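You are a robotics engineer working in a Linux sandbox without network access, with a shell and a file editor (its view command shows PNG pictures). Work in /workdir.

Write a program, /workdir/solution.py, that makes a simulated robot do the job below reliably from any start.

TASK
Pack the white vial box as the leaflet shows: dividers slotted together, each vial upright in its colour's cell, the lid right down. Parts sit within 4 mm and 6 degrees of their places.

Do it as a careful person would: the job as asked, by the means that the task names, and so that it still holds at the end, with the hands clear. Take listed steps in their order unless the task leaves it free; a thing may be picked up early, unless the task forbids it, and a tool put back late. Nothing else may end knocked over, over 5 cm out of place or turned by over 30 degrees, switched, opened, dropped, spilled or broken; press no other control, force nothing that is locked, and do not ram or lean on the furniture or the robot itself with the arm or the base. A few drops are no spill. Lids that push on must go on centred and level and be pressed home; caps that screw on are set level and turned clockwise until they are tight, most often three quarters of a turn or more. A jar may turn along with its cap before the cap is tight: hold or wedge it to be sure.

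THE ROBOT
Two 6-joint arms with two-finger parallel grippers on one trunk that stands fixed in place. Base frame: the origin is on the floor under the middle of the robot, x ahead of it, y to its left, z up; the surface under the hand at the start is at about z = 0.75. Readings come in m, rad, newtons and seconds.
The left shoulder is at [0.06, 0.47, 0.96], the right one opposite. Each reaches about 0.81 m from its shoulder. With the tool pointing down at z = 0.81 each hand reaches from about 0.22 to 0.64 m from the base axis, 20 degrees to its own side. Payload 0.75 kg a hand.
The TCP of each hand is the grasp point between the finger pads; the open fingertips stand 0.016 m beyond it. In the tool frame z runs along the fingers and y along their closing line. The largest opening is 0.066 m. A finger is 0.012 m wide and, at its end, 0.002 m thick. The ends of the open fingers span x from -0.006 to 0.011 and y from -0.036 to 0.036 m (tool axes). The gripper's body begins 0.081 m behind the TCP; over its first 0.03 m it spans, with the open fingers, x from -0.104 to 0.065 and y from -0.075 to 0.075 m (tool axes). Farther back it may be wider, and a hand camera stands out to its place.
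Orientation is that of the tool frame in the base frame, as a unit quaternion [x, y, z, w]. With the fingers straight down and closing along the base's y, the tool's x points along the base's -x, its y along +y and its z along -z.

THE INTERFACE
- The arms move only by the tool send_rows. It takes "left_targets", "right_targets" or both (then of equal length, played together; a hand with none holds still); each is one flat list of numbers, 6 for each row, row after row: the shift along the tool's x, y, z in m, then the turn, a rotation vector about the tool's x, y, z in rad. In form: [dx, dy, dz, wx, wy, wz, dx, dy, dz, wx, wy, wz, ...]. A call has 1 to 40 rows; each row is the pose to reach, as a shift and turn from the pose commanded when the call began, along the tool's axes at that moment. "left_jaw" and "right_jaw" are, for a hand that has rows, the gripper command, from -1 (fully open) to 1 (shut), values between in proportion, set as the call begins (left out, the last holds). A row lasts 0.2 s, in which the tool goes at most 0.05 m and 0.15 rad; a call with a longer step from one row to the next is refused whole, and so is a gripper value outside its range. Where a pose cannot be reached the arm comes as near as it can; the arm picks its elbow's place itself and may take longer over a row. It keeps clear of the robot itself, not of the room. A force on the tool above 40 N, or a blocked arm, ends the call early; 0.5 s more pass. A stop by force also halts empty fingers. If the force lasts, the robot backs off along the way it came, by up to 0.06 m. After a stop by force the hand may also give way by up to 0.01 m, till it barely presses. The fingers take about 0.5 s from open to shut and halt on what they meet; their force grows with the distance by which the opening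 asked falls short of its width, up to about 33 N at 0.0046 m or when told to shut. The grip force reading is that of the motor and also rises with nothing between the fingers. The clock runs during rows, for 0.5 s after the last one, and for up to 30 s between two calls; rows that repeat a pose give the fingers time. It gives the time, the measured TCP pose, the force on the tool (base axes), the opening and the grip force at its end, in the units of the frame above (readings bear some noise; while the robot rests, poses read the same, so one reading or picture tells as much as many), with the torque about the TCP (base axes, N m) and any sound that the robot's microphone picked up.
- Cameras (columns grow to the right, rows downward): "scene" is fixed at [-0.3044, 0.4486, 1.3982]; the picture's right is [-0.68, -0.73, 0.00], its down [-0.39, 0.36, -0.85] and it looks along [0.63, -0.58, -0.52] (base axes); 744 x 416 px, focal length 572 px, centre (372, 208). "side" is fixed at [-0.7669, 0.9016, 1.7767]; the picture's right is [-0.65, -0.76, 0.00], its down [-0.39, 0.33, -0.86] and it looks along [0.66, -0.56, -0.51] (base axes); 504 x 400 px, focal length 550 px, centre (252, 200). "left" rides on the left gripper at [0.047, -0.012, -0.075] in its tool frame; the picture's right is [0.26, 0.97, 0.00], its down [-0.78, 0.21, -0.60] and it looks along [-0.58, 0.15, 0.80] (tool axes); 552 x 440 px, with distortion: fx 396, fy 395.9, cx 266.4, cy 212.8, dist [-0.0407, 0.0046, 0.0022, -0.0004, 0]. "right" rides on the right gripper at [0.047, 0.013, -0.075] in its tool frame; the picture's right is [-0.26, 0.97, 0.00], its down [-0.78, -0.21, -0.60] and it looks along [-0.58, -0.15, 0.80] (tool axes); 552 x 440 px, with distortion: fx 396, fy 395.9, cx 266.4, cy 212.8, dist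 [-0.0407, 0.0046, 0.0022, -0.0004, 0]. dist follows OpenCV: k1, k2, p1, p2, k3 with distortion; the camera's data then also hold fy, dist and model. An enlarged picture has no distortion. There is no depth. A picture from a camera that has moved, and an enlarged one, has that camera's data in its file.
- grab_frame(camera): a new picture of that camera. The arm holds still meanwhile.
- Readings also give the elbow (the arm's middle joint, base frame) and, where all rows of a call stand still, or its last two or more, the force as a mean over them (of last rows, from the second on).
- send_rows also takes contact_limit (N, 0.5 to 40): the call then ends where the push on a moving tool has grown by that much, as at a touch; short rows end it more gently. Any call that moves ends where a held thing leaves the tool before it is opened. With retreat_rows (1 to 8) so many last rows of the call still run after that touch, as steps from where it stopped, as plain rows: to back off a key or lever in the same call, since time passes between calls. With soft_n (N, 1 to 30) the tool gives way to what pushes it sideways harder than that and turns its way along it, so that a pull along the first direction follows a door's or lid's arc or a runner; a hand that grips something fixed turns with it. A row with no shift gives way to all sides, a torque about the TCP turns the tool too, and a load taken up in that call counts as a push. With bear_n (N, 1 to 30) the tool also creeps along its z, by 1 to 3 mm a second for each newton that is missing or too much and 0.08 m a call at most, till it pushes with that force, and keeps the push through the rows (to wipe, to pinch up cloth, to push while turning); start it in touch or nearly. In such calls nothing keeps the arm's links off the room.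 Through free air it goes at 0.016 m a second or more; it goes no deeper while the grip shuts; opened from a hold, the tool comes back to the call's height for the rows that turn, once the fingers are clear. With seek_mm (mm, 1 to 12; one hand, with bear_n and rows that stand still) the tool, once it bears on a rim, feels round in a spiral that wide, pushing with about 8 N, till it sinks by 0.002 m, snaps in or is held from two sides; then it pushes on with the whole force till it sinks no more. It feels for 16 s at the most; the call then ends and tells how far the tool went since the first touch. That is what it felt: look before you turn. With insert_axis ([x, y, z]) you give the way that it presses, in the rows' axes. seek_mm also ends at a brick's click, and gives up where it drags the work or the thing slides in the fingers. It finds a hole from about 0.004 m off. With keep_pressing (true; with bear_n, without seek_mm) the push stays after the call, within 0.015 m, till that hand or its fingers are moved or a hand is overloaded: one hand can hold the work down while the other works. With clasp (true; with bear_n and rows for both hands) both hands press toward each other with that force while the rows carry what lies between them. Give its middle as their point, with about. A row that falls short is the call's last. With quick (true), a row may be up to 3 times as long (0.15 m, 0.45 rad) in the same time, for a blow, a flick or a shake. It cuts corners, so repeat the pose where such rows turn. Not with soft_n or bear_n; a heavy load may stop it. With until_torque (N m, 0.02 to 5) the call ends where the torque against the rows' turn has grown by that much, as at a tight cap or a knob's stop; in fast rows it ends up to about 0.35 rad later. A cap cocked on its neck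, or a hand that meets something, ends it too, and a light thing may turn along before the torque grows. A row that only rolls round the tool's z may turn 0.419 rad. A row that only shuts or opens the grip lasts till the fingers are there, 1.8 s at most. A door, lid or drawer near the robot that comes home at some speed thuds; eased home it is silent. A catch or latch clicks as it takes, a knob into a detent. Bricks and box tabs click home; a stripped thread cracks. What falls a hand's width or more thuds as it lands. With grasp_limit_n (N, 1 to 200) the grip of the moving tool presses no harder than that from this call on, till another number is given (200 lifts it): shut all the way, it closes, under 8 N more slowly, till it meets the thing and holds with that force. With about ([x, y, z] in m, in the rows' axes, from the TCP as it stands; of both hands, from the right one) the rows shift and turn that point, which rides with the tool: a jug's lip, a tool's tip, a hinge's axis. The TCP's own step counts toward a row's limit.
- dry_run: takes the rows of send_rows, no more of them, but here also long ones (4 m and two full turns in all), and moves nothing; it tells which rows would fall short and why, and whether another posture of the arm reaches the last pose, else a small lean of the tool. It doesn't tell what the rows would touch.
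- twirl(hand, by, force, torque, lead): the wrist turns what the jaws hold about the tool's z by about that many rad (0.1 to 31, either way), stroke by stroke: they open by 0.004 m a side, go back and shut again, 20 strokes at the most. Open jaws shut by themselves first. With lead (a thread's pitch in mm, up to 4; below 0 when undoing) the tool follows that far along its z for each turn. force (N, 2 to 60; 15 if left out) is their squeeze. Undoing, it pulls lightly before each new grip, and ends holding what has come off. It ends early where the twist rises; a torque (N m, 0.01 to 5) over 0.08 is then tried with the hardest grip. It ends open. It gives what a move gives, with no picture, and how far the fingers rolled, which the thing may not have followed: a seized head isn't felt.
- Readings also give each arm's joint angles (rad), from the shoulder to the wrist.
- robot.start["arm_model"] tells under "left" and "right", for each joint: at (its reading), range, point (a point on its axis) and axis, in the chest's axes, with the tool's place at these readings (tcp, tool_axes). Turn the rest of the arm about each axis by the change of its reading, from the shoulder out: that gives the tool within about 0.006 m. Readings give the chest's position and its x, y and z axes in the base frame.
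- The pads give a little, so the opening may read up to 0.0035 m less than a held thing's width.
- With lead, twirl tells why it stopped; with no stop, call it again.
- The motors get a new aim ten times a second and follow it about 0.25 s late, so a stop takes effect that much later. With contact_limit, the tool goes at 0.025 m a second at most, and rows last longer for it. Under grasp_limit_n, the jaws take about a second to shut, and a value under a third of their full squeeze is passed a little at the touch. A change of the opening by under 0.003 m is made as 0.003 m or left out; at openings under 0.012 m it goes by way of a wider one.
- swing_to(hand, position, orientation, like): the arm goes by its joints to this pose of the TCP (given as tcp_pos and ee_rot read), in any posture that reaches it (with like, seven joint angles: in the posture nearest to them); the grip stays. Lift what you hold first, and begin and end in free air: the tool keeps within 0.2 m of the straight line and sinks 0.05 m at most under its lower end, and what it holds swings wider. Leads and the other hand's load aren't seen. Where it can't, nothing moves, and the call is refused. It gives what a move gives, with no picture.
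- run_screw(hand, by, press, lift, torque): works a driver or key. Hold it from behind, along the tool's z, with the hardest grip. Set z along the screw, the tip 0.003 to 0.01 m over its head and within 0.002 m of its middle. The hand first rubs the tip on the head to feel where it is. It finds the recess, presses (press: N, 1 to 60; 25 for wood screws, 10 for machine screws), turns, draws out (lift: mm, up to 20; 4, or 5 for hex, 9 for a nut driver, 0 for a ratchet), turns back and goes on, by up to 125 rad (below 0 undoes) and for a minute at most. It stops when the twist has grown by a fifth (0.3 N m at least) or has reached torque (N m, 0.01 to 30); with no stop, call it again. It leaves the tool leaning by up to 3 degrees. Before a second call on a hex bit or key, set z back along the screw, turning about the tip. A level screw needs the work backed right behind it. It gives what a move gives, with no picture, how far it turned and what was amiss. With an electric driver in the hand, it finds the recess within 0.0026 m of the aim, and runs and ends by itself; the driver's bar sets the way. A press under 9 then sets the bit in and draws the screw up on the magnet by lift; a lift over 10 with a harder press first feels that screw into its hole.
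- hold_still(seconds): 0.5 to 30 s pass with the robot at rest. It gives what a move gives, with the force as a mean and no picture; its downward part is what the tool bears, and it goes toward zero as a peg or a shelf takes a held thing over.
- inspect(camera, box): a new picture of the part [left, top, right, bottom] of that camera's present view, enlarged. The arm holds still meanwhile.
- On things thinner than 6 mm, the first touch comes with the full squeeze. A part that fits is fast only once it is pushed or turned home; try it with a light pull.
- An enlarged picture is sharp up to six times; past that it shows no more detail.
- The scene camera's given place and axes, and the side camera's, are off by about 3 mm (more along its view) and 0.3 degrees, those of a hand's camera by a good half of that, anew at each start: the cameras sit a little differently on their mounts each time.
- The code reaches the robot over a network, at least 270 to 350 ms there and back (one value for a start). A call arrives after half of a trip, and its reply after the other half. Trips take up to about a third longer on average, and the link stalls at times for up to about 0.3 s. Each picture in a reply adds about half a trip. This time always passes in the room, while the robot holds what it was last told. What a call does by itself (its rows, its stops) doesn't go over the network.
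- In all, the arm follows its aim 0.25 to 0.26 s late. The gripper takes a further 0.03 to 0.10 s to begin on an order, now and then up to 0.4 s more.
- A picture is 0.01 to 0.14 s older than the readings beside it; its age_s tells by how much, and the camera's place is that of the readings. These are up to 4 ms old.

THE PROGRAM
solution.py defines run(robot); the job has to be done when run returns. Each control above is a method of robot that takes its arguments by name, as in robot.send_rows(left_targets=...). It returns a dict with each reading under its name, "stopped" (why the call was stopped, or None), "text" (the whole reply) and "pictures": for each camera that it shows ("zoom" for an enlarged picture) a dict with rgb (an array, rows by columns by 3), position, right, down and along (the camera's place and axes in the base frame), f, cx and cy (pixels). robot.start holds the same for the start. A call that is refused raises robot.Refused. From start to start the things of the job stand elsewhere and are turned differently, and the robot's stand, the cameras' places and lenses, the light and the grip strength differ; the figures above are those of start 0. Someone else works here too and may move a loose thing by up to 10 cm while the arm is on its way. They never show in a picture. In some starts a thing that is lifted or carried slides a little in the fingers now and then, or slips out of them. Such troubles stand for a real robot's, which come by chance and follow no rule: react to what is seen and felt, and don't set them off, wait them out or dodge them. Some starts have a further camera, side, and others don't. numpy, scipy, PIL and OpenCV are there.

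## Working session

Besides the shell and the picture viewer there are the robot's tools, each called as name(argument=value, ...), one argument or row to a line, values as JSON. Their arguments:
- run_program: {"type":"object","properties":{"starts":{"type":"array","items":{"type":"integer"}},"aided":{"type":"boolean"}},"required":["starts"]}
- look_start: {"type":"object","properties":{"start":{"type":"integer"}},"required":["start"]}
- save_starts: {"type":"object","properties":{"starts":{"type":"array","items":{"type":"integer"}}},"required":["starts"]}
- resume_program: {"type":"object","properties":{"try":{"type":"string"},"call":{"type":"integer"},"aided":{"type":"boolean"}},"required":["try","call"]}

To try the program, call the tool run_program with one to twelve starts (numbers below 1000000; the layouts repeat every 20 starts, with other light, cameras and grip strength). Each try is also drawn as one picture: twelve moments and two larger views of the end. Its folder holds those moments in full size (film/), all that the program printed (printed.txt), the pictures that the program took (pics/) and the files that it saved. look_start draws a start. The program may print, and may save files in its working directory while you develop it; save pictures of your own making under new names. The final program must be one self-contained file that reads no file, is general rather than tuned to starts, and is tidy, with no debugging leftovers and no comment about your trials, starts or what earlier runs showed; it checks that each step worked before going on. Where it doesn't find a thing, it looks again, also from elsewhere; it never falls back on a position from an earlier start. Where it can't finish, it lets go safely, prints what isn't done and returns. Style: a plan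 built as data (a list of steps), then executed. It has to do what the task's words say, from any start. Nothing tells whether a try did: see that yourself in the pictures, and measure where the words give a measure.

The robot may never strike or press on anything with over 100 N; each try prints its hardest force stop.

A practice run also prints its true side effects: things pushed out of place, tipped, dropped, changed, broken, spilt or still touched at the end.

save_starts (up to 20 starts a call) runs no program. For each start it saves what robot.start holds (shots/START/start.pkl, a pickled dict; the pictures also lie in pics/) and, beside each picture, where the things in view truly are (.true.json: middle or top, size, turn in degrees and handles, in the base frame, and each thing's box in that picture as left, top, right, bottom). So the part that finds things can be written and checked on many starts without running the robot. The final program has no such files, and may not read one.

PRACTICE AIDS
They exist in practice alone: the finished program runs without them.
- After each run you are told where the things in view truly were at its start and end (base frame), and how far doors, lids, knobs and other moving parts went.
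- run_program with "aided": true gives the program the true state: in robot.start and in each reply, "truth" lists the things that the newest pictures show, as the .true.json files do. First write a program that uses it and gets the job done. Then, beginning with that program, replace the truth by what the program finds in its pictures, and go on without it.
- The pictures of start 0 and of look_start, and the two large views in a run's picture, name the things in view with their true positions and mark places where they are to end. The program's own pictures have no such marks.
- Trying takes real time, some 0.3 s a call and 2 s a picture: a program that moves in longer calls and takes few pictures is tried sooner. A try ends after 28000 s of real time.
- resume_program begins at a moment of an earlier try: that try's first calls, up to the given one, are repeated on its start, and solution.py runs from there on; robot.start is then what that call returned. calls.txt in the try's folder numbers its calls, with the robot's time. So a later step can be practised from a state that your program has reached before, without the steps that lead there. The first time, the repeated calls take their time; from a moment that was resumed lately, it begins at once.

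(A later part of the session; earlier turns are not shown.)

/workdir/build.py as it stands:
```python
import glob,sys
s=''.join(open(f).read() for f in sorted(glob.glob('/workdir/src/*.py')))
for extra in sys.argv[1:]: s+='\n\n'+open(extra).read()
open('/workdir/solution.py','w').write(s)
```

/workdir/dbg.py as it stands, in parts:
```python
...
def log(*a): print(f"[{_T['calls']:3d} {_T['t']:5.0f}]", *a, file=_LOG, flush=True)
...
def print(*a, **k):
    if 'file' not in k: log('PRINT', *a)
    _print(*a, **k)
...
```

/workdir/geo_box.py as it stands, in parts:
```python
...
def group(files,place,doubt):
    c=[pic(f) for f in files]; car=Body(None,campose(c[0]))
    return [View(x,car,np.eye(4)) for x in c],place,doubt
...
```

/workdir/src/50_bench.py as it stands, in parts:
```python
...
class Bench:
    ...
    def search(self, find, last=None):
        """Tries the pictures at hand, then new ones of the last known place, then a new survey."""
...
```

run_program(
  starts=[85,86,111,139,105,88,80,81,82,89,93,95],
)

```text
start 85: the program ran to its end; ended at 1103 s after 661 calls; force stops 0; side effects: none; picture: runs/042_start85/film.png
truly, at the start (base frame, m): white vial box middle [0.42, -0.2, 0.778], turned -90.0 degrees; long card divider middle [0.362, -0.41, 0.78], turned -82.0 degrees; short card divider middle [0.291, -0.374, 0.78], turned -82.0 degrees; short card divider middle [0.301, -0.439, 0.78], turned -82.0 degrees; short card divider middle [0.31, -0.505, 0.78], turned -82.0 degrees; white box lid middle [0.493, -0.366, 0.78], turned 169.0 degrees; red sealed vial middle [0.422, 0.065, 0.793], turned -90.0 degrees; red sealed vial middle [0.358, 0.015, 0.793], turned -90.0 degrees; yellow sealed vial middle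 [0.358, 0.115, 0.793], turned -90.0 degrees; yellow sealed vial middle [0.301, -0.137, 0.789], turned 163.0 degrees; green sealed vial middle [0.358, -0.035, 0.793], turned -90.0 degrees; green sealed vial middle [0.422, 0.115, 0.793], turned -90.0 degrees; blue sealed vial middle [0.422, 0.015, 0.793], turned -90.0 degrees; blue sealed vial middle [0.358, 0.065, 0.793], turned -90.0 degrees; vial stand middle [0.39, 0.04, 0.761], turned -90.0 degrees; headspace cap middle [0.605, -0.41, 0.821], turned -90.0 degrees
truly, at the end (base frame, m): white vial box middle [0.404, -0.201, 0.778], turned -89.0 degrees; long card divider middle [0.404, -0.201, 0.778], turned -89.0 degrees; short card divider middle [0.404, -0.201, 0.778], turned -180.0 degrees; short card divider middle [0.405, -0.228, 0.778], turned 1.0 degrees; short card divider middle [0.403, -0.174, 0.778], turned 0.0 degrees; white box lid middle [0.404, -0.201, 0.809], turned -89.0 degrees; red sealed vial middle [0.391, -0.161, 0.792], turned -149.0 degrees; red sealed vial middle [0.417, -0.16, 0.792], turned -175.0 degrees; yellow sealed vial middle [0.391, -0.187, 0.792], turned -84.0 degrees; yellow sealed vial middle [0.417, -0.187, 0.792], turned 138.0 degrees; green sealed vial middle [0.417, -0.214, 0.792], turned 158.0 degrees; green sealed vial middle [0.39, -0.214, 0.792], turned -64.0 degrees; blue sealed vial middle [0.391, -0.241, 0.792], turned -105.0 degrees; blue sealed vial middle [0.419, -0.241, 0.792], turned -145.0 degrees; divider holder middle [0.372, -0.429, 0.759], turned -82.0 degrees; headspace cap middle [0.605, -0.41, 0.821], turned -90.0 degrees
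The box is packed.

start 86: the program ran to its end; ended at 1275 s after 783 calls; force stops 0; side effects: none; picture: runs/042_start86/film.png
truly, at the start (base frame, m): white vial box middle [0.419, -0.115, 0.778], turned -74.0 degrees; long card divider middle [0.381, -0.316, 0.78], turned -86.0 degrees; short card divider middle [0.313, -0.274, 0.78], turned -86.0 degrees; short card divider middle [0.318, -0.34, 0.78], turned -86.0 degrees; short card divider middle [0.322, -0.406, 0.78], turned -86.0 degrees; white box lid middle [0.509, -0.371, 0.78], turned -20.0 degrees; red sealed vial middle [0.422, 0.165, 0.793], turned -90.0 degrees; red sealed vial middle [0.358, 0.115, 0.793], turned -90.0 degrees; yellow sealed vial middle [0.358, 0.215, 0.793], turned -90.0 degrees; yellow sealed vial middle [0.422, 0.065, 0.793], turned -90.0 degrees; green sealed vial middle [0.402, -0.007, 0.789], turned 9.0 degrees; green sealed vial middle [0.285, 0.196, 0.789], turned -177.0 degrees; blue sealed vial middle [0.422, 0.115, 0.793], turned -90.0 degrees; blue sealed vial middle [0.358, 0.165, 0.793], turned -90.0 degrees; vial stand middle [0.39, 0.14, 0.761], turned -90.0 degrees; divider holder middle [0.392, -0.335, 0.759], turned -86.0 degrees
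truly, at the end (base frame, m): white vial box middle [0.391, -0.129, 0.778], turned -73.0 degrees; long card divider middle [0.391, -0.129, 0.778], turned -73.0 degrees; short card divider middle [0.391, -0.129, 0.778], turned -163.0 degrees; short card divider middle [0.399, -0.155, 0.778], turned 16.0 degrees; short card divider middle [0.384, -0.104, 0.778], turned 18.0 degrees; white box lid middle [0.392, -0.128, 0.809], turned -73.0 degrees; red sealed vial middle [0.391, -0.086, 0.792], turned -177.0 degrees; red sealed vial middle [0.366, -0.095, 0.792], turned -116.0 degrees; yellow sealed vial middle [0.4, -0.112, 0.792], turned -117.0 degrees; yellow sealed vial middle [0.374, -0.12, 0.792], turned -157.0 degrees; green sealed vial middle [0.382, -0.145, 0.792], turned 14.0 degrees; green sealed vial middle [0.409, -0.139, 0.792], turned -112.0 degrees; blue sealed vial middle [0.415, -0.163, 0.792], turned 143.0 degrees; blue sealed vial middle [0.39, -0.171, 0.792], turned -46.0 degrees; divider holder middle [0.392, -0.335, 0.759], turned -86.0 degrees; vial stand middle [0.39, 0.14, 0.761], turned -90.0 degrees
lid: the right hand does not come to rest at its place
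The box is packed.

start 111: the program ran to its end; ended at 1268 s after 760 calls; force stops 0; side effects: none; picture: runs/042_start111/film.png
truly, at the start (base frame, m): white vial box middle [0.471, -0.011, 0.778], turned -96.0 degrees; long card divider middle [0.414, -0.226, 0.78], turned -98.0 degrees; short card divider middle [0.357, -0.172, 0.78], turned -98.0 degrees; short card divider middle [0.347, -0.237, 0.78], turned -98.0 degrees; short card divider middle [0.338, -0.302, 0.78], turned -98.0 degrees; white box lid middle [0.547, -0.18, 0.779], turned 35.0 degrees; red sealed vial middle [0.472, 0.265, 0.793], turned -90.0 degrees; red sealed vial middle [0.408, 0.215, 0.793], turned -90.0 degrees; yellow sealed vial middle [0.408, 0.315, 0.793], turned -90.0 degrees; yellow sealed vial middle [0.472, 0.165, 0.793], turned -90.0 degrees; green sealed vial middle [0.436, 0.124, 0.789], turned -113.0 degrees; green sealed vial middle [0.474, 0.44, 0.789], turned 3.0 degrees; blue sealed vial middle [0.472, 0.215, 0.793], turned -90.0 degrees; blue sealed vial middle [0.408, 0.265, 0.793], turned -90.0 degrees; vial stand middle [0.44, 0.24, 0.761], turned -90.0 degrees; divider holder middle [0.421, -0.248, 0.759], turned -98.0 degrees
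truly, at the end (base frame, m): white vial box middle [0.293, -0.05, 0.778], turned -96.0 degrees; long card divider middle [0.293, -0.05, 0.778], turned 84.0 degrees; short card divider middle [0.293, -0.05, 0.778], turned -6.0 degrees; short card divider middle [0.29, -0.077, 0.778], turned -9.0 degrees; short card divider middle [0.296, -0.023, 0.778], turned -6.0 degrees; white box lid middle [0.293, -0.049, 0.809], turned 84.0 degrees; red sealed vial middle [0.283, -0.007, 0.792], turned 160.0 degrees; red sealed vial middle [0.31, -0.01, 0.792], turned 180.0 degrees; yellow sealed vial middle [0.308, -0.038, 0.792], turned -21.0 degrees; yellow sealed vial middle [0.28, -0.035, 0.792], turned 89.0 degrees; green sealed vial middle [0.305, -0.064, 0.792], turned -24.0 degrees; green sealed vial middle [0.279, -0.061, 0.792], turned -47.0 degrees; blue sealed vial middle [0.276, -0.088, 0.792], turned -30.0 degrees; blue sealed vial middle [0.302, -0.091, 0.792], turned -120.0 degrees; divider holder middle [0.419, -0.248, 0.759], turned -98.0 degrees; vial stand middle [0.437, 0.241, 0.761], turned -90.0 degrees
The box is packed.

start 139: the program ran to its end; ended at 1230 s after 725 calls; force stops 0; side effects: none; picture: runs/042_start139/film.png
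truly, at the start (base frame, m): white vial box middle [0.375, -0.097, 0.778], turned -80.0 degrees; long card divider middle [0.308, -0.313, 0.78], turned -95.0 degrees; short card divider middle [0.247, -0.261, 0.78], turned -95.0 degrees; short card divider middle [0.241, -0.327, 0.78], turned -95.0 degrees; short card divider middle [0.235, -0.392, 0.78], turned -95.0 degrees; white box lid middle [0.426, -0.298, 0.78], turned 97.0 degrees; red sealed vial middle [0.372, 0.165, 0.793], turned -90.0 degrees; red sealed vial middle [0.308, 0.115, 0.793], turned -90.0 degrees; yellow sealed vial middle [0.308, 0.215, 0.793], turned -90.0 degrees; yellow sealed vial middle [0.372, 0.065, 0.793], turned -90.0 degrees; green sealed vial middle [0.301, -0.094, 0.761], turned 98.0 degrees; green sealed vial middle [0.345, 0.252, 0.789], turned -84.0 degrees; blue sealed vial middle [0.372, 0.115, 0.793], turned -90.0 degrees; blue sealed vial middle [0.308, 0.165, 0.793], turned -90.0 degrees; vial stand middle [0.34, 0.14, 0.761], turned -90.0 degrees; vial box leaflet middle [0.588, 0.139, 0.883], turned -85.0 degrees
truly, at the end (base frame, m): white vial box middle [0.366, -0.1, 0.778], turned -82.0 degrees; long card divider middle [0.367, -0.1, 0.778], turned -82.0 degrees; short card divider middle [0.366, -0.1, 0.778], turned 8.0 degrees; short card divider middle [0.363, -0.073, 0.778], turned 8.0 degrees; short card divider middle [0.37, -0.127, 0.778], turned 8.0 degrees; white box lid middle [0.367, -0.099, 0.809], turned 98.0 degrees; red sealed vial middle [0.347, -0.062, 0.792], turned -108.0 degrees; red sealed vial middle [0.374, -0.058, 0.792], turned -155.0 degrees; yellow sealed vial middle [0.377, -0.084, 0.792], turned -116.0 degrees; yellow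 sealed vial middle [0.352, -0.088, 0.792], turned -147.0 degrees; green sealed vial middle [0.382, -0.111, 0.792], turned 107.0 degrees; green sealed vial middle [0.356, -0.115, 0.792], turned -120.0 degrees; blue sealed vial middle [0.386, -0.138, 0.792], turned -127.0 degrees; blue sealed vial middle [0.36, -0.142, 0.792], turned -25.0 degrees; divider holder middle [0.315, -0.334, 0.759], turned -95.0 degrees; vial stand middle [0.339, 0.141, 0.761], turned -90.0 degrees
The box is packed.

start 105: the program ran to its end; ended at 1038 s after 651 calls; force stops 0; side effects: none; picture: runs/042_start105/film.png
truly, at the start (base frame, m): white vial box middle [0.42, -0.2, 0.778], turned -90.0 degrees; long card divider middle [0.362, -0.41, 0.78], turned -82.0 degrees; short card divider middle [0.291, -0.374, 0.78], turned -82.0 degrees; short card divider middle [0.301, -0.439, 0.78], turned -82.0 degrees; short card divider middle [0.31, -0.505, 0.78], turned -82.0 degrees; white box lid middle [0.493, -0.366, 0.78], turned 169.0 degrees; red sealed vial middle [0.422, 0.065, 0.793], turned -90.0 degrees; red sealed vial middle [0.358, 0.015, 0.793], turned -90.0 degrees; yellow sealed vial middle [0.358, 0.115, 0.793], turned -90.0 degrees; yellow sealed vial middle [0.301, -0.137, 0.789], turned 163.0 degrees; green sealed vial middle [0.358, -0.035, 0.793], turned -90.0 degrees; green sealed vial middle [0.422, 0.115, 0.793], turned -90.0 degrees; blue sealed vial middle [0.422, 0.015, 0.793], turned -90.0 degrees; blue sealed vial middle [0.358, 0.065, 0.793], turned -90.0 degrees; vial stand middle [0.39, 0.04, 0.761], turned -90.0 degrees; divider holder middle [0.375, -0.429, 0.759], turned -82.0 degrees
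truly, at the end (base frame, m): white vial box middle [0.412, -0.205, 0.778], turned -91.0 degrees; long card divider middle [0.412, -0.205, 0.778], turned -91.0 degrees; short card divider middle [0.412, -0.205, 0.778], turned 179.0 degrees; short card divider middle [0.411, -0.232, 0.778], turned -1.0 degrees; short card divider middle [0.412, -0.178, 0.778], turned -1.0 degrees; white box lid middle [0.413, -0.205, 0.809], turned -91.0 degrees; red sealed vial middle [0.399, -0.163, 0.792], turned -116.0 degrees; red sealed vial middle [0.425, -0.165, 0.792], turned -177.0 degrees; yellow sealed vial middle [0.399, -0.19, 0.792], turned -156.0 degrees; yellow sealed vial middle [0.426, -0.192, 0.792], turned 136.0 degrees; green sealed vial middle [0.425, -0.218, 0.792], turned -119.0 degrees; green sealed vial middle [0.398, -0.217, 0.792], turned -67.0 degrees; blue sealed vial middle [0.398, -0.245, 0.792], turned -58.0 degrees; blue sealed vial middle [0.425, -0.245, 0.792], turned 163.0 degrees; divider holder middle [0.373, -0.429, 0.759], turned -82.0 degrees; headspace cap middle [0.605, -0.41, 0.821], turned -90.0 degrees
The box is packed.

start 88: the program ran to its end; ended at 1025 s after 639 calls; force stops 0; side effects: none; picture: runs/042_start88/film.png
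truly, at the start (base frame, m): white vial box middle [0.423, -0.21, 0.778], turned -91.0 degrees; long card divider middle [0.354, -0.421, 0.78], turned -114.0 degrees; short card divider middle [0.312, -0.353, 0.78], turned -114.0 degrees; short card divider middle [0.286, -0.414, 0.78], turned -114.0 degrees; short card divider middle [0.259, -0.474, 0.78], turned -114.0 degrees; white box lid middle [0.445, -0.481, 0.78], turned 57.0 degrees; red sealed vial middle [0.422, 0.065, 0.793], turned -90.0 degrees; red sealed vial middle [0.358, 0.015, 0.793], turned -90.0 degrees; yellow sealed vial middle [0.358, 0.115, 0.793], turned -90.0 degrees; yellow sealed vial middle [0.415, -0.096, 0.789], turned 68.0 degrees; green sealed vial middle [0.358, -0.035, 0.793], turned -90.0 degrees; green sealed vial middle [0.422, 0.115, 0.793], turned -90.0 degrees; blue sealed vial middle [0.422, 0.015, 0.793], turned -90.0 degrees; blue sealed vial middle [0.358, 0.065, 0.793], turned -90.0 degrees; vial stand middle [0.39, 0.04, 0.761], turned -90.0 degrees; headspace cap middle [0.605, -0.41, 0.821], turned -90.0 degrees
truly, at the end (base frame, m): white vial box middle [0.415, -0.211, 0.778], turned -91.0 degrees; long card divider middle [0.416, -0.212, 0.778], turned -91.0 degrees; short card divider middle [0.415, -0.211, 0.778], turned 179.0 degrees; short card divider middle [0.415, -0.238, 0.778], turned -1.0 degrees; short card divider middle [0.416, -0.184, 0.778], turned -2.0 degrees; white box lid middle [0.416, -0.211, 0.809], turned 89.0 degrees; red sealed vial middle [0.402, -0.17, 0.792], turned -155.0 degrees; red sealed vial middle [0.429, -0.17, 0.792], turned -15.0 degrees; yellow sealed vial middle [0.401, -0.198, 0.792], turned -156.0 degrees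; yellow sealed vial middle [0.43, -0.199, 0.792], turned 2.0 degrees; green sealed vial middle [0.428, -0.225, 0.792], turned -75.0 degrees; green sealed vial middle [0.402, -0.225, 0.792], turned -45.0 degrees; blue sealed vial middle [0.402, -0.252, 0.792], turned -86.0 degrees; blue sealed vial middle [0.428, -0.252, 0.792], turned 145.0 degrees; divider holder middle [0.353, -0.443, 0.759], turned -113.0 degrees; headspace cap middle [0.605, -0.41, 0.821], turned -90.0 degrees
The box is packed.

start 80: the program ran to its end; ended at 1048 s after 649 calls; force stops 0; side effects: none; picture: runs/042_start80/film.png
truly, at the start (base frame, m): white vial box middle [0.365, -0.104, 0.778], turned -65.0 degrees; long card divider middle [0.303, -0.325, 0.78], turned -87.0 degrees; short card divider middle [0.236, -0.282, 0.78], turned -87.0 degrees; short card divider middle [0.239, -0.348, 0.78], turned -87.0 degrees; short card divider middle [0.242, -0.414, 0.78], turned -87.0 degrees; white box lid middle [0.405, -0.317, 0.78], turned -83.0 degrees; red sealed vial middle [0.372, 0.165, 0.793], turned -90.0 degrees; red sealed vial middle [0.308, 0.115, 0.793], turned -90.0 degrees; yellow sealed vial middle [0.308, 0.215, 0.793], turned -90.0 degrees; yellow sealed vial middle [0.372, 0.065, 0.793], turned -90.0 degrees; green sealed vial middle [0.216, -0.127, 0.789], turned -88.0 degrees; green sealed vial middle [0.372, 0.215, 0.793], turned -90.0 degrees; blue sealed vial middle [0.372, 0.115, 0.793], turned -90.0 degrees; blue sealed vial middle [0.308, 0.165, 0.793], turned -90.0 degrees; vial stand middle [0.34, 0.14, 0.761], turned -90.0 degrees; vial box leaflet middle [0.579, 0.127, 0.883], turned -83.0 degrees
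truly, at the end (base frame, m): white vial box middle [0.357, -0.112, 0.778], turned -63.0 degrees; long card divider middle [0.357, -0.111, 0.778], turned -63.0 degrees; short card divider middle [0.345, -0.087, 0.778], turned -154.0 degrees; short card divider middle [0.369, -0.136, 0.778], turned -153.0 degrees; short card divider middle [0.357, -0.112, 0.778], turned 26.0 degrees; white box lid middle [0.356, -0.111, 0.809], turned -63.0 degrees; red sealed vial middle [0.328, -0.082, 0.792], turned -129.0 degrees; red sealed vial middle [0.352, -0.069, 0.792], turned -168.0 degrees; yellow sealed vial middle [0.362, -0.094, 0.792], turned -129.0 degrees; yellow sealed vial middle [0.339, -0.106, 0.792], turned -149.0 degrees; green sealed vial middle [0.375, -0.118, 0.792], turned -106.0 degrees; green sealed vial middle [0.351, -0.129, 0.792], turned -129.0 degrees; blue sealed vial middle [0.387, -0.142, 0.792], turned -127.0 degrees; blue sealed vial middle [0.364, -0.153, 0.792], turned -59.0 degrees; divider holder middle [0.313, -0.344, 0.759], turned -87.0 degrees; vial stand middle [0.34, 0.14, 0.761], turned -90.0 degrees
The box is packed.

start 81: the program ran to its end; ended at 1114 s after 705 calls; force stops 0; side effects: none; picture: runs/042_start81/film.png
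truly, at the start (base frame, m): white vial box middle [0.419, -0.129, 0.778], turned -78.0 degrees; long card divider middle [0.365, -0.325, 0.78], turned -69.0 degrees; short card divider middle [0.288, -0.305, 0.78], turned -69.0 degrees; short card divider middle [0.311, -0.367, 0.78], turned -69.0 degrees; short card divider middle [0.335, -0.429, 0.78], turned -69.0 degrees; white box lid middle [0.473, -0.29, 0.78], turned -18.0 degrees; red sealed vial middle [0.422, 0.165, 0.793], turned -90.0 degrees; red sealed vial middle [0.358, 0.115, 0.793], turned -90.0 degrees; yellow sealed vial middle [0.358, 0.215, 0.793], turned -90.0 degrees; yellow sealed vial middle [0.422, 0.065, 0.793], turned -90.0 degrees; green sealed vial middle [0.322, -0.125, 0.789], turned -166.0 degrees; green sealed vial middle [0.422, 0.215, 0.793], turned -90.0 degrees; blue sealed vial middle [0.422, 0.115, 0.793], turned -90.0 degrees; blue sealed vial middle [0.358, 0.165, 0.793], turned -90.0 degrees; vial stand middle [0.39, 0.14, 0.761], turned -90.0 degrees; divider holder middle [0.382, -0.341, 0.759], turned -69.0 degrees
truly, at the end (base frame, m): white vial box middle [0.412, -0.134, 0.778], turned -76.0 degrees; long card divider middle [0.412, -0.134, 0.778], turned -76.0 degrees; white box lid middle [0.412, -0.134, 0.809], turned -76.0 degrees; red sealed vial middle [0.388, -0.098, 0.792], turned -3.0 degrees; red sealed vial middle [0.414, -0.092, 0.792], turned -111.0 degrees; yellow sealed vial middle [0.421, -0.117, 0.792], turned -108.0 degrees; yellow sealed vial middle [0.395, -0.123, 0.792], turned -102.0 degrees; green sealed vial middle [0.428, -0.144, 0.792], turned 123.0 degrees; green sealed vial middle [0.402, -0.15, 0.792], turned -161.0 degrees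; blue sealed vial middle [0.408, -0.176, 0.792], turned -51.0 degrees; blue sealed vial middle [0.434, -0.17, 0.792], turned -142.0 degrees; divider holder middle [0.382, -0.34, 0.759], turned -70.0 degrees; vial stand middle [0.389, 0.141, 0.761], turned -90.0 degrees; headspace cap middle [0.605, -0.31, 0.821], turned -90.0 degrees; headspace cap middle [0.613, -0.362, 0.821], turned -90.0 degrees; headspace vial middle [0.605, -0.31, 0.787], turned -90.0 degrees
The box is packed.

start 82: the program ran to its end; ended at 1105 s after 648 calls; force stops 0; side effects: none; picture: runs/042_start82/film.png
truly, at the start (base frame, m): white vial box middle [0.371, -0.168, 0.778], turned -75.0 degrees; long card divider middle [0.322, -0.369, 0.78], turned -93.0 degrees; short card divider middle [0.26, -0.32, 0.78], turned -93.0 degrees; short card divider middle [0.257, -0.385, 0.78], turned -93.0 degrees; short card divider middle [0.253, -0.451, 0.78], turned -93.0 degrees; white box lid middle [0.431, -0.38, 0.78], turned -105.0 degrees; red sealed vial middle [0.372, 0.115, 0.793], turned -90.0 degrees; red sealed vial middle [0.308, 0.065, 0.793], turned -90.0 degrees; yellow sealed vial middle [0.308, 0.165, 0.793], turned -90.0 degrees; yellow sealed vial middle [0.355, -0.023, 0.789], turned 152.0 degrees; green sealed vial middle [0.216, -0.067, 0.789], turned 136.0 degrees; green sealed vial middle [0.372, 0.165, 0.793], turned -90.0 degrees; blue sealed vial middle [0.372, 0.065, 0.793], turned -90.0 degrees; blue sealed vial middle [0.308, 0.115, 0.793], turned -90.0 degrees; vial stand middle [0.34, 0.09, 0.761], turned -90.0 degrees; headspace cap middle [0.555, -0.36, 0.821], turned -90.0 degrees
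truly, at the end (base frame, m): white vial box middle [0.365, -0.172, 0.778], turned -76.0 degrees; long card divider middle [0.365, -0.172, 0.778], turned -76.0 degrees; short card divider middle [0.365, -0.172, 0.778], turned -166.0 degrees; short card divider middle [0.371, -0.198, 0.778], turned 15.0 degrees; short card divider middle [0.358, -0.146, 0.778], turned 11.0 degrees; white box lid middle [0.365, -0.172, 0.809], turned -76.0 degrees; red sealed vial middle [0.369, -0.131, 0.792], turned 167.0 degrees; red sealed vial middle [0.341, -0.137, 0.792], turned 57.0 degrees; yellow sealed vial middle [0.349, -0.163, 0.792], turned -162.0 degrees; yellow sealed vial middle [0.373, -0.156, 0.792], turned 78.0 degrees; green sealed vial middle [0.381, -0.182, 0.792], turned 98.0 degrees; green sealed vial middle [0.357, -0.189, 0.792], turned -122.0 degrees; blue sealed vial middle [0.388, -0.209, 0.792], turned -122.0 degrees; blue sealed vial middle [0.362, -0.215, 0.792], turned -142.0 degrees; divider holder middle [0.333, -0.389, 0.759], turned -93.0 degrees; headspace cap middle [0.555, -0.36, 0.821], turned -90.0 degrees
The box is packed.

start 89: the program ran to its end; ended at 1144 s after 707 calls; force stops 0; side effects: none; picture: runs/042_start89/film.png
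truly, at the start (base frame, m): white vial box middle [0.372, -0.082, 0.778], turned -112.0 degrees; long card divider middle [0.327, -0.271, 0.78], turned -88.0 degrees; short card divider middle [0.261, -0.227, 0.78], turned -88.0 degrees; short card divider middle [0.263, -0.293, 0.78], turned -88.0 degrees; short card divider middle [0.264, -0.359, 0.78], turned -88.0 degrees; white box lid middle [0.461, -0.264, 0.779], turned 118.0 degrees; red sealed vial middle [0.372, 0.215, 0.793], turned -90.0 degrees; red sealed vial middle [0.308, 0.165, 0.793], turned -90.0 degrees; yellow sealed vial middle [0.308, 0.265, 0.793], turned -90.0 degrees; yellow sealed vial middle [0.372, 0.115, 0.793], turned -90.0 degrees; green sealed vial middle [0.222, 0.002, 0.789], turned 88.0 degrees; green sealed vial middle [0.372, 0.265, 0.793], turned -90.0 degrees; blue sealed vial middle [0.372, 0.165, 0.793], turned -90.0 degrees; blue sealed vial middle [0.308, 0.215, 0.793], turned -90.0 degrees; divider holder middle [0.337, -0.291, 0.759], turned -88.0 degrees; vial stand middle [0.34, 0.19, 0.761], turned -90.0 degrees
truly, at the end (base frame, m): white vial box middle [0.358, -0.103, 0.778], turned -113.0 degrees; long card divider middle [0.359, -0.103, 0.778], turned -112.0 degrees; short card divider middle [0.358, -0.103, 0.778], turned -24.0 degrees; short card divider middle [0.349, -0.128, 0.778], turned -23.0 degrees; short card divider middle [0.368, -0.078, 0.778], turned -22.0 degrees; white box lid middle [0.359, -0.104, 0.809], turned -113.0 degrees; red sealed vial middle [0.387, -0.07, 0.792], turned 161.0 degrees; red sealed vial middle [0.361, -0.06, 0.792], turned -178.0 degrees; yellow sealed vial middle [0.351, -0.086, 0.792], turned -129.0 degrees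; yellow sealed vial middle [0.377, -0.095, 0.792], turned -88.0 degrees; green sealed vial middle [0.366, -0.121, 0.792], turned 180.0 degrees; green sealed vial middle [0.342, -0.111, 0.792], turned -69.0 degrees; blue sealed vial middle [0.356, -0.146, 0.792], turned 142.0 degrees; blue sealed vial middle [0.33, -0.134, 0.792], turned -49.0 degrees; divider holder middle [0.338, -0.291, 0.759], turned -89.0 degrees; vial stand middle [0.339, 0.191, 0.761], turned -90.0 degrees
The box is packed.

start 93: the program ran to its end; ended at 1164 s after 722 calls; force stops 0; side effects: none; picture: runs/042_start93/film.png
truly, at the start (base frame, m): white vial box middle [0.416, -0.093, 0.778], turned -84.0 degrees; long card divider middle [0.365, -0.322, 0.78], turned -84.0 degrees; short card divider middle [0.296, -0.283, 0.78], turned -84.0 degrees; short card divider middle [0.303, -0.348, 0.78], turned -84.0 degrees; short card divider middle [0.31, -0.414, 0.78], turned -84.0 degrees; white box lid middle [0.505, -0.373, 0.779], turned 118.0 degrees; red sealed vial middle [0.422, 0.165, 0.793], turned -90.0 degrees; red sealed vial middle [0.358, 0.115, 0.793], turned -90.0 degrees; yellow sealed vial middle [0.358, 0.215, 0.793], turned -90.0 degrees; yellow sealed vial middle [0.422, 0.065, 0.793], turned -90.0 degrees; green sealed vial middle [0.317, -0.092, 0.789], turned 111.0 degrees; green sealed vial middle [0.422, 0.215, 0.793], turned -90.0 degrees; blue sealed vial middle [0.422, 0.115, 0.793], turned -90.0 degrees; blue sealed vial middle [0.358, 0.165, 0.793], turned -90.0 degrees; vial stand middle [0.39, 0.14, 0.761], turned -90.0 degrees; divider holder middle [0.377, -0.34, 0.759], turned -84.0 degrees
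truly, at the end (base frame, m): white vial box middle [0.377, -0.119, 0.778], turned -84.0 degrees; long card divider middle [0.377, -0.119, 0.778], turned -84.0 degrees; short card divider middle [0.377, -0.119, 0.778], turned -174.0 degrees; short card divider middle [0.38, -0.146, 0.778], turned 6.0 degrees; short card divider middle [0.374, -0.093, 0.778], turned 6.0 degrees; white box lid middle [0.377, -0.119, 0.809], turned 96.0 degrees; red sealed vial middle [0.36, -0.08, 0.792], turned -128.0 degrees; red sealed vial middle [0.386, -0.077, 0.792], turned -169.0 degrees; yellow sealed vial middle [0.391, -0.105, 0.792], turned -128.0 degrees; yellow sealed vial middle [0.363, -0.107, 0.792], turned -168.0 degrees; green sealed vial middle [0.365, -0.134, 0.792], turned -148.0 degrees; blue sealed vial middle [0.394, -0.158, 0.792], turned -148.0 degrees; blue sealed vial middle [0.369, -0.161, 0.792], turned -38.0 degrees; divider holder middle [0.376, -0.341, 0.759], turned -84.0 degrees; vial stand middle [0.39, 0.14, 0.761], turned -90.0 degrees; headspace cap middle [0.605, -0.31, 0.821], turned -90.0 degrees
long divider: the divider sticks 3 mm above its place
The box is packed.

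start 95: the program ran to its end; ended at 1054 s after 664 calls; force stops 0; side effects: none; picture: runs/042_start95/film.png
truly, at the start (base frame, m): white vial box middle [0.367, -0.175, 0.778], turned -66.0 degrees; long card divider middle [0.318, -0.361, 0.78], turned -94.0 degrees; short card divider middle [0.257, -0.311, 0.78], turned -94.0 degrees; short card divider middle [0.252, -0.377, 0.78], turned -94.0 degrees; short card divider middle [0.248, -0.443, 0.78], turned -94.0 degrees; white box lid middle [0.431, -0.346, 0.78], turned 48.0 degrees; red sealed vial middle [0.372, 0.115, 0.793], turned -90.0 degrees; red sealed vial middle [0.308, 0.065, 0.793], turned -90.0 degrees; yellow sealed vial middle [0.308, 0.165, 0.793], turned -90.0 degrees; yellow sealed vial middle [0.372, 0.015, 0.793], turned -90.0 degrees; green sealed vial middle [0.308, 0.015, 0.793], turned -90.0 degrees; green sealed vial middle [0.372, 0.165, 0.793], turned -90.0 degrees; blue sealed vial middle [0.372, 0.065, 0.793], turned -90.0 degrees; blue sealed vial middle [0.308, 0.115, 0.793], turned -90.0 degrees; vial stand middle [0.34, 0.09, 0.761], turned -90.0 degrees; vial box leaflet middle [0.577, 0.092, 0.883], turned -101.0 degrees
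truly, at the end (base frame, m): white vial box middle [0.359, -0.184, 0.778], turned -66.0 degrees; long card divider middle [0.359, -0.184, 0.778], turned -66.0 degrees; short card divider middle [0.359, -0.184, 0.778], turned -157.0 degrees; short card divider middle [0.348, -0.16, 0.778], turned -157.0 degrees; white box lid middle [0.359, -0.184, 0.809], turned 114.0 degrees; red sealed vial middle [0.355, -0.143, 0.792], turned 168.0 degrees; red sealed vial middle [0.33, -0.153, 0.792], turned -131.0 degrees; yellow sealed vial middle [0.367, -0.167, 0.792], turned -131.0 degrees; yellow sealed vial middle [0.342, -0.177, 0.792], turned -108.0 degrees; green sealed vial middle [0.376, -0.191, 0.792], turned -92.0 degrees; green sealed vial middle [0.352, -0.203, 0.792], turned -176.0 degrees; blue sealed vial middle [0.363, -0.227, 0.792], turned -61.0 degrees; blue sealed vial middle [0.388, -0.216, 0.792], turned -150.0 degrees; divider holder middle [0.326, -0.382, 0.759], turned -94.0 degrees; headspace cap middle [0.555, -0.36, 0.821], turned -90.0 degrees; headspace cap middle [0.563, -0.412, 0.821], turned -90.0 degrees
The box is packed.
```

```bash
cd /workdir/runs && grep -n "PRINT lid" -B24 -A4 042_start86/log.txt | cut -c1-150; echo; grep -n "PRINT long" -B9 -A3 042_start93/log.txt | cut -c1-150; python3 - <<'E'
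import re,glob
for f in sorted(glob.glob('/workdir/runs/04[12]_start*/log.txt')):
    step='';out=[]
    for l in open(f):
        if '====' in l: step=l.split('====')[1].strip()
        m=re.search(r'o(\d+) (\w) box\s+\[(.*?)\] ev ([\d.]+)',l)
        if m:
            v=[float(x) for x in m.group(3).split()]
            if (max(abs(v[0]),abs(v[1]))>3 or abs(v[5])>2): out.append((step,'o'+m.group(1),v[0],v[1],v[5]))
    print(f.split('/')[3],out)
E
```

```text
770-[713  1158]   glide z 17.0 miss [0.5 0.6 0. ] rot [-0.1 -0.2  0.3] F [-0.4 -0.3  2.4]
771-[714  1160]   glide z 8.6 miss [0.8 0.9 0.4] rot [-0.2 -0.3  0.3] F [-0.2 -1.   1.7]
772-[715  1161]   glide z 1.8 miss [1.5 1.5 1.2] rot [-0.3 -0.6  0.2] F [-3.3 -4.2  1.1]
773-[716  1162]   glide z 0.7 miss [ 0.8  0.6 -1.7] rot [-0.3 -0.6  0.4] F [-5.7 -8.   4.4]
774-[717  1164]   grip r 66.0 -> 65.9 0.1
775-[718  1165]   move r [289. -44. 824.] lean 24 miss [1.4 1.2 2.9] [-0.  -0.3 -0.1] gap 65.9
776-[719  1167]   move r [288. -46. 865.] lean 25 miss [1.  1.2 1.4] [-0.1 -0.4 -0. ] gap 65.9
777-[720  1169]   move r [282. -47. 866.] lean 0 miss [ 0.4  0.1 -0.6] [ 0.  -0.1 -0.1] gap 65.9
778-[722  1170]   o70 r lid  [ 0.4  0.1  0.3  0.3  0.6 -0. ] ev 0.65 weak 0.69 n [115  35   0]
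779-[723  1173]   move r [290. -47. 834.] lean 1 miss [-0.8  0.4 -2.1] [ 0.1  0.3 -0.1] gap 65.9
780-[724  1174]   glide z 61.1 miss [-0.2  0.3  0.3] rot [0.2 0.3 0.2] F [0.4 1.1 1.2]
781-[725  1176]   glide z 53.9 miss [ 0.9 -0.4  0.5] rot [0.2 0.3 0.2] F [1.4 0.9 1.8]
782-[726  1178]   move r [290. -47. 834.] lean 1 miss [-0.8  0.2 -1.3] [0.1 0.1 0. ] gap 65.9
783-[727  1179]   glide z 61.8 miss [ 0.8 -0.2 -0.5] rot [0.1 0.  0.1] F [1.2 0.2 2.5]
784-[728  1181]   glide z 53.7 miss [-0.6  1.3  0.6] rot [0.1 0.  0.1] F [0.5 0.4 1.9]
785-[729  1183]   move r [290. -47. 834.] lean 1 miss [ 0.5 -1.  -2.6] [0.1 0.2 0. ] gap 65.9
786-[730  1184]   glide z 60.5 miss [-1.5  0.8  0.9] rot [0.1 0.3 0.1] F [0.9 0.7 2.1]
787-[731  1186]   glide z 53.1 miss [0.8 1.4 1.2] rot [0.1 0.1 0.1] F [ 0.7 -0.1  1.1]
788-[732  1188]   move r [290. -47. 834.] lean 1 miss [-1.6  0.1 -2.4] [-0.   0.2 -0.1] gap 65.9
789-[733  1189]   glide z 60.0 miss [-0.3  0.4  1.3] rot [0.1 0.2 0.1] F [1.3 1.2 1. ]
790-[734  1191]   glide z 53.2 miss [1.4 1.1 1.1] rot [-0.   0.1  0.1] F [0.  1.1 2.7]
791-[735  1193]   move r [290. -47. 834.] lean 1 miss [-0.6 -1.7 -2.3] [ 0.3 -0.  -0.1] gap 65.9
792-[736  1194]   glide z 60.3 miss [0.5 0.2 1. ] rot [ 0.2 -0.1 -0. ] F [0.4 0.7 1.4]
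793-[737  1196]   glide z 54.3 miss [-0.1  1.7  0. ] rot [ 0.2 -0.1 -0. ] F [0.4 0.8 2.1]
794:[737  1196] PRINT lid: the right hand does not come to rest at its place
795-[738  1198]   move r [284. -49. 866.] lean 1 miss [1.2 0.3 0.5] [-0.1 -0.3 -0.4] gap 65.9
796-[739  1201]   move r [ 387. -122.  884.] lean 20 miss [-0.8  2.2  2.5] [-0.1 -0.  -0.3] gap 65.9
797-[741  1203]   o71 r box  [ 0.1 -0.2 -0.1 -0.   0.   0.2] ev 0.57 weak 0.60 n [153  21   4]
798-[741  1203]   o71 r vial  [-0.   0.2  0.1  0.1  0.1 -0. ] ev 0.57 weak 0.63 n [38 32  2]

63-[ 84   146]   glide z 59.5 miss [-0.2  0.6 -0.2] rot [-0.1  0.  -0. ] F [0.7 1.7 1.7]
64-[ 85   148]   glide z 45.7 miss [ 0.1 -0.9 -0.5] rot [-0.  0.  0.] F [0.2 0.3 3. ]
65-[ 86   150]   move r [ 389. -151.  850.] lean 1 miss [-0.9  0.9  0.7] [-0. -0. -0.] gap 0.8
66-[ 88   152]   o05 r box  [ 1.3  0.4  0.2  0.   0.1 -0.1] ev 0.61 weak 0.56 n [85 81 16]
67-[ 89   154]   move r [ 390. -152.  842.] lean 0 miss [ 0.8  0.1 -0.7] [-0.2 -0.1  0.1] gap 0.8
68-[ 90   155]   glide z 29.6 miss [0.8 0.3 1.1] rot [ 0.1 -0.1  0.1] F [-0.9 -0.7  1.2]
69-[ 91   157]   glide z 21.3 miss [ 0.8 -0.1  1.4] rot [ 0.3 -0.3  0.1] F [-1.1 -1.6  1.9]
70-[ 92   158]   glide z 14.3 miss [-0.1 -1.  -0.5] rot [ 0.1 -0.3  0.1] F [-1.1 -0.8  2.1]
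71-[ 93   159]   glide z 7.4 miss [-0.1 -1.3 -2.7] rot [ 0.  -0.2  0.2] F [ 1.  -0.1  2.1]
72:[ 93   159] PRINT long divider: the divider sticks 3 mm above its place
73-[ 94   161]   move r [ 390. -151.  905.] lean 1 miss [ 1.5 -1.7  1.7] [ 0.3 -0.   0.3] gap 0.8
74-[ 95   162]   move r [ 390. -152.  905.] lean 0 miss [ 0.7 -1.1  0.9] [-0.1  0.2  0.1] gap 0.8
75-[ 97   164]   o06 r long HELD [ 0.  -0.  -0.1 -0.   0.   0. ] ev 0.53 weak 0.51 n [ 8 10 26]
041_start119 []
041_start63 []
041_start65 [('short divider 2', 'o11', -1.2, -1.2, 2.5), ('short divider 3', 'o15', 2.1, -0.9, -3.5), ('lid', 'o65', -0.3, 3.3, -1.1)]
041_start66 []
041_start67 []
041_start72 [('short divider 2', 'o13', -1.6, -1.3, 2.2)]
041_start76 [('short divider 3', 'o17', 1.6, -0.6, -2.5)]
041_start77 []
041_start78 [('short divider 2', 'o11', -2.4, 0.3, 2.1)]
041_start84 []
041_start90 []
041_start91 []
042_start105 []
042_start111 []
042_start139 []
042_start80 [('short divider 2', 'o11', -1.6, -1.3, 2.4)]
042_start81 [('short divider 2', 'o11', -1.1, -0.5, 2.4)]
042_start82 [('short divider 3', 'o15', 1.6, 0.1, -2.1)]
042_start85 [('short divider 2', 'o11', -1.6, -1.8, 3.2), ('short divider 3', 'o15', 2.1, -0.7, -3.1)]
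042_start86 []
042_start88 []
042_start89 []
042_start93 [('short divider 3', 'o19', 1.6, 0.1, -2.3)]
042_start95 [('short divider 3', 'o15', 1.3, -0.3, -2.6)]
```

```bash
cd /workdir && cp -r src v/src_2105 && python3 build.py && python3 - <<'E'
import ast,re
s=open('solution.py').read(); t=ast.parse(s)
print(len(s.splitlines()),'lines; longest',max(map(len,s.splitlines())))
print('file access:',re.findall(r'\bopen\(|pickle|imwrite|imread|np\.load|np\.save|truth',s))
print('trial words:',[l.strip() for l in s.splitlines() if re.search(r'#.*\b(start \d|trial|debug|todo|earlier run)',l,re.I)])
names={n.id for n in ast.walk(t) if isinstance(n,ast.Name) and isinstance(n.ctx,ast.Load)}|{n.attr for n in ast.walk(t) if isinstance(n,ast.Attribute)}
print('unused defs:',[n.name for n in ast.walk(t) if isinstance(n,(ast.FunctionDef,ast.ClassDef)) and n.name not in names and not n.name.startswith('__')])
E
python3 -m pyflakes solution.py 2>&1 | head; cp solution.py v/solution_clean_2105.py
```

```text
1953 lines; longest 120
file access: []
trial words: []
unused defs: ['run']
python3.13: No module named pyflakes
```

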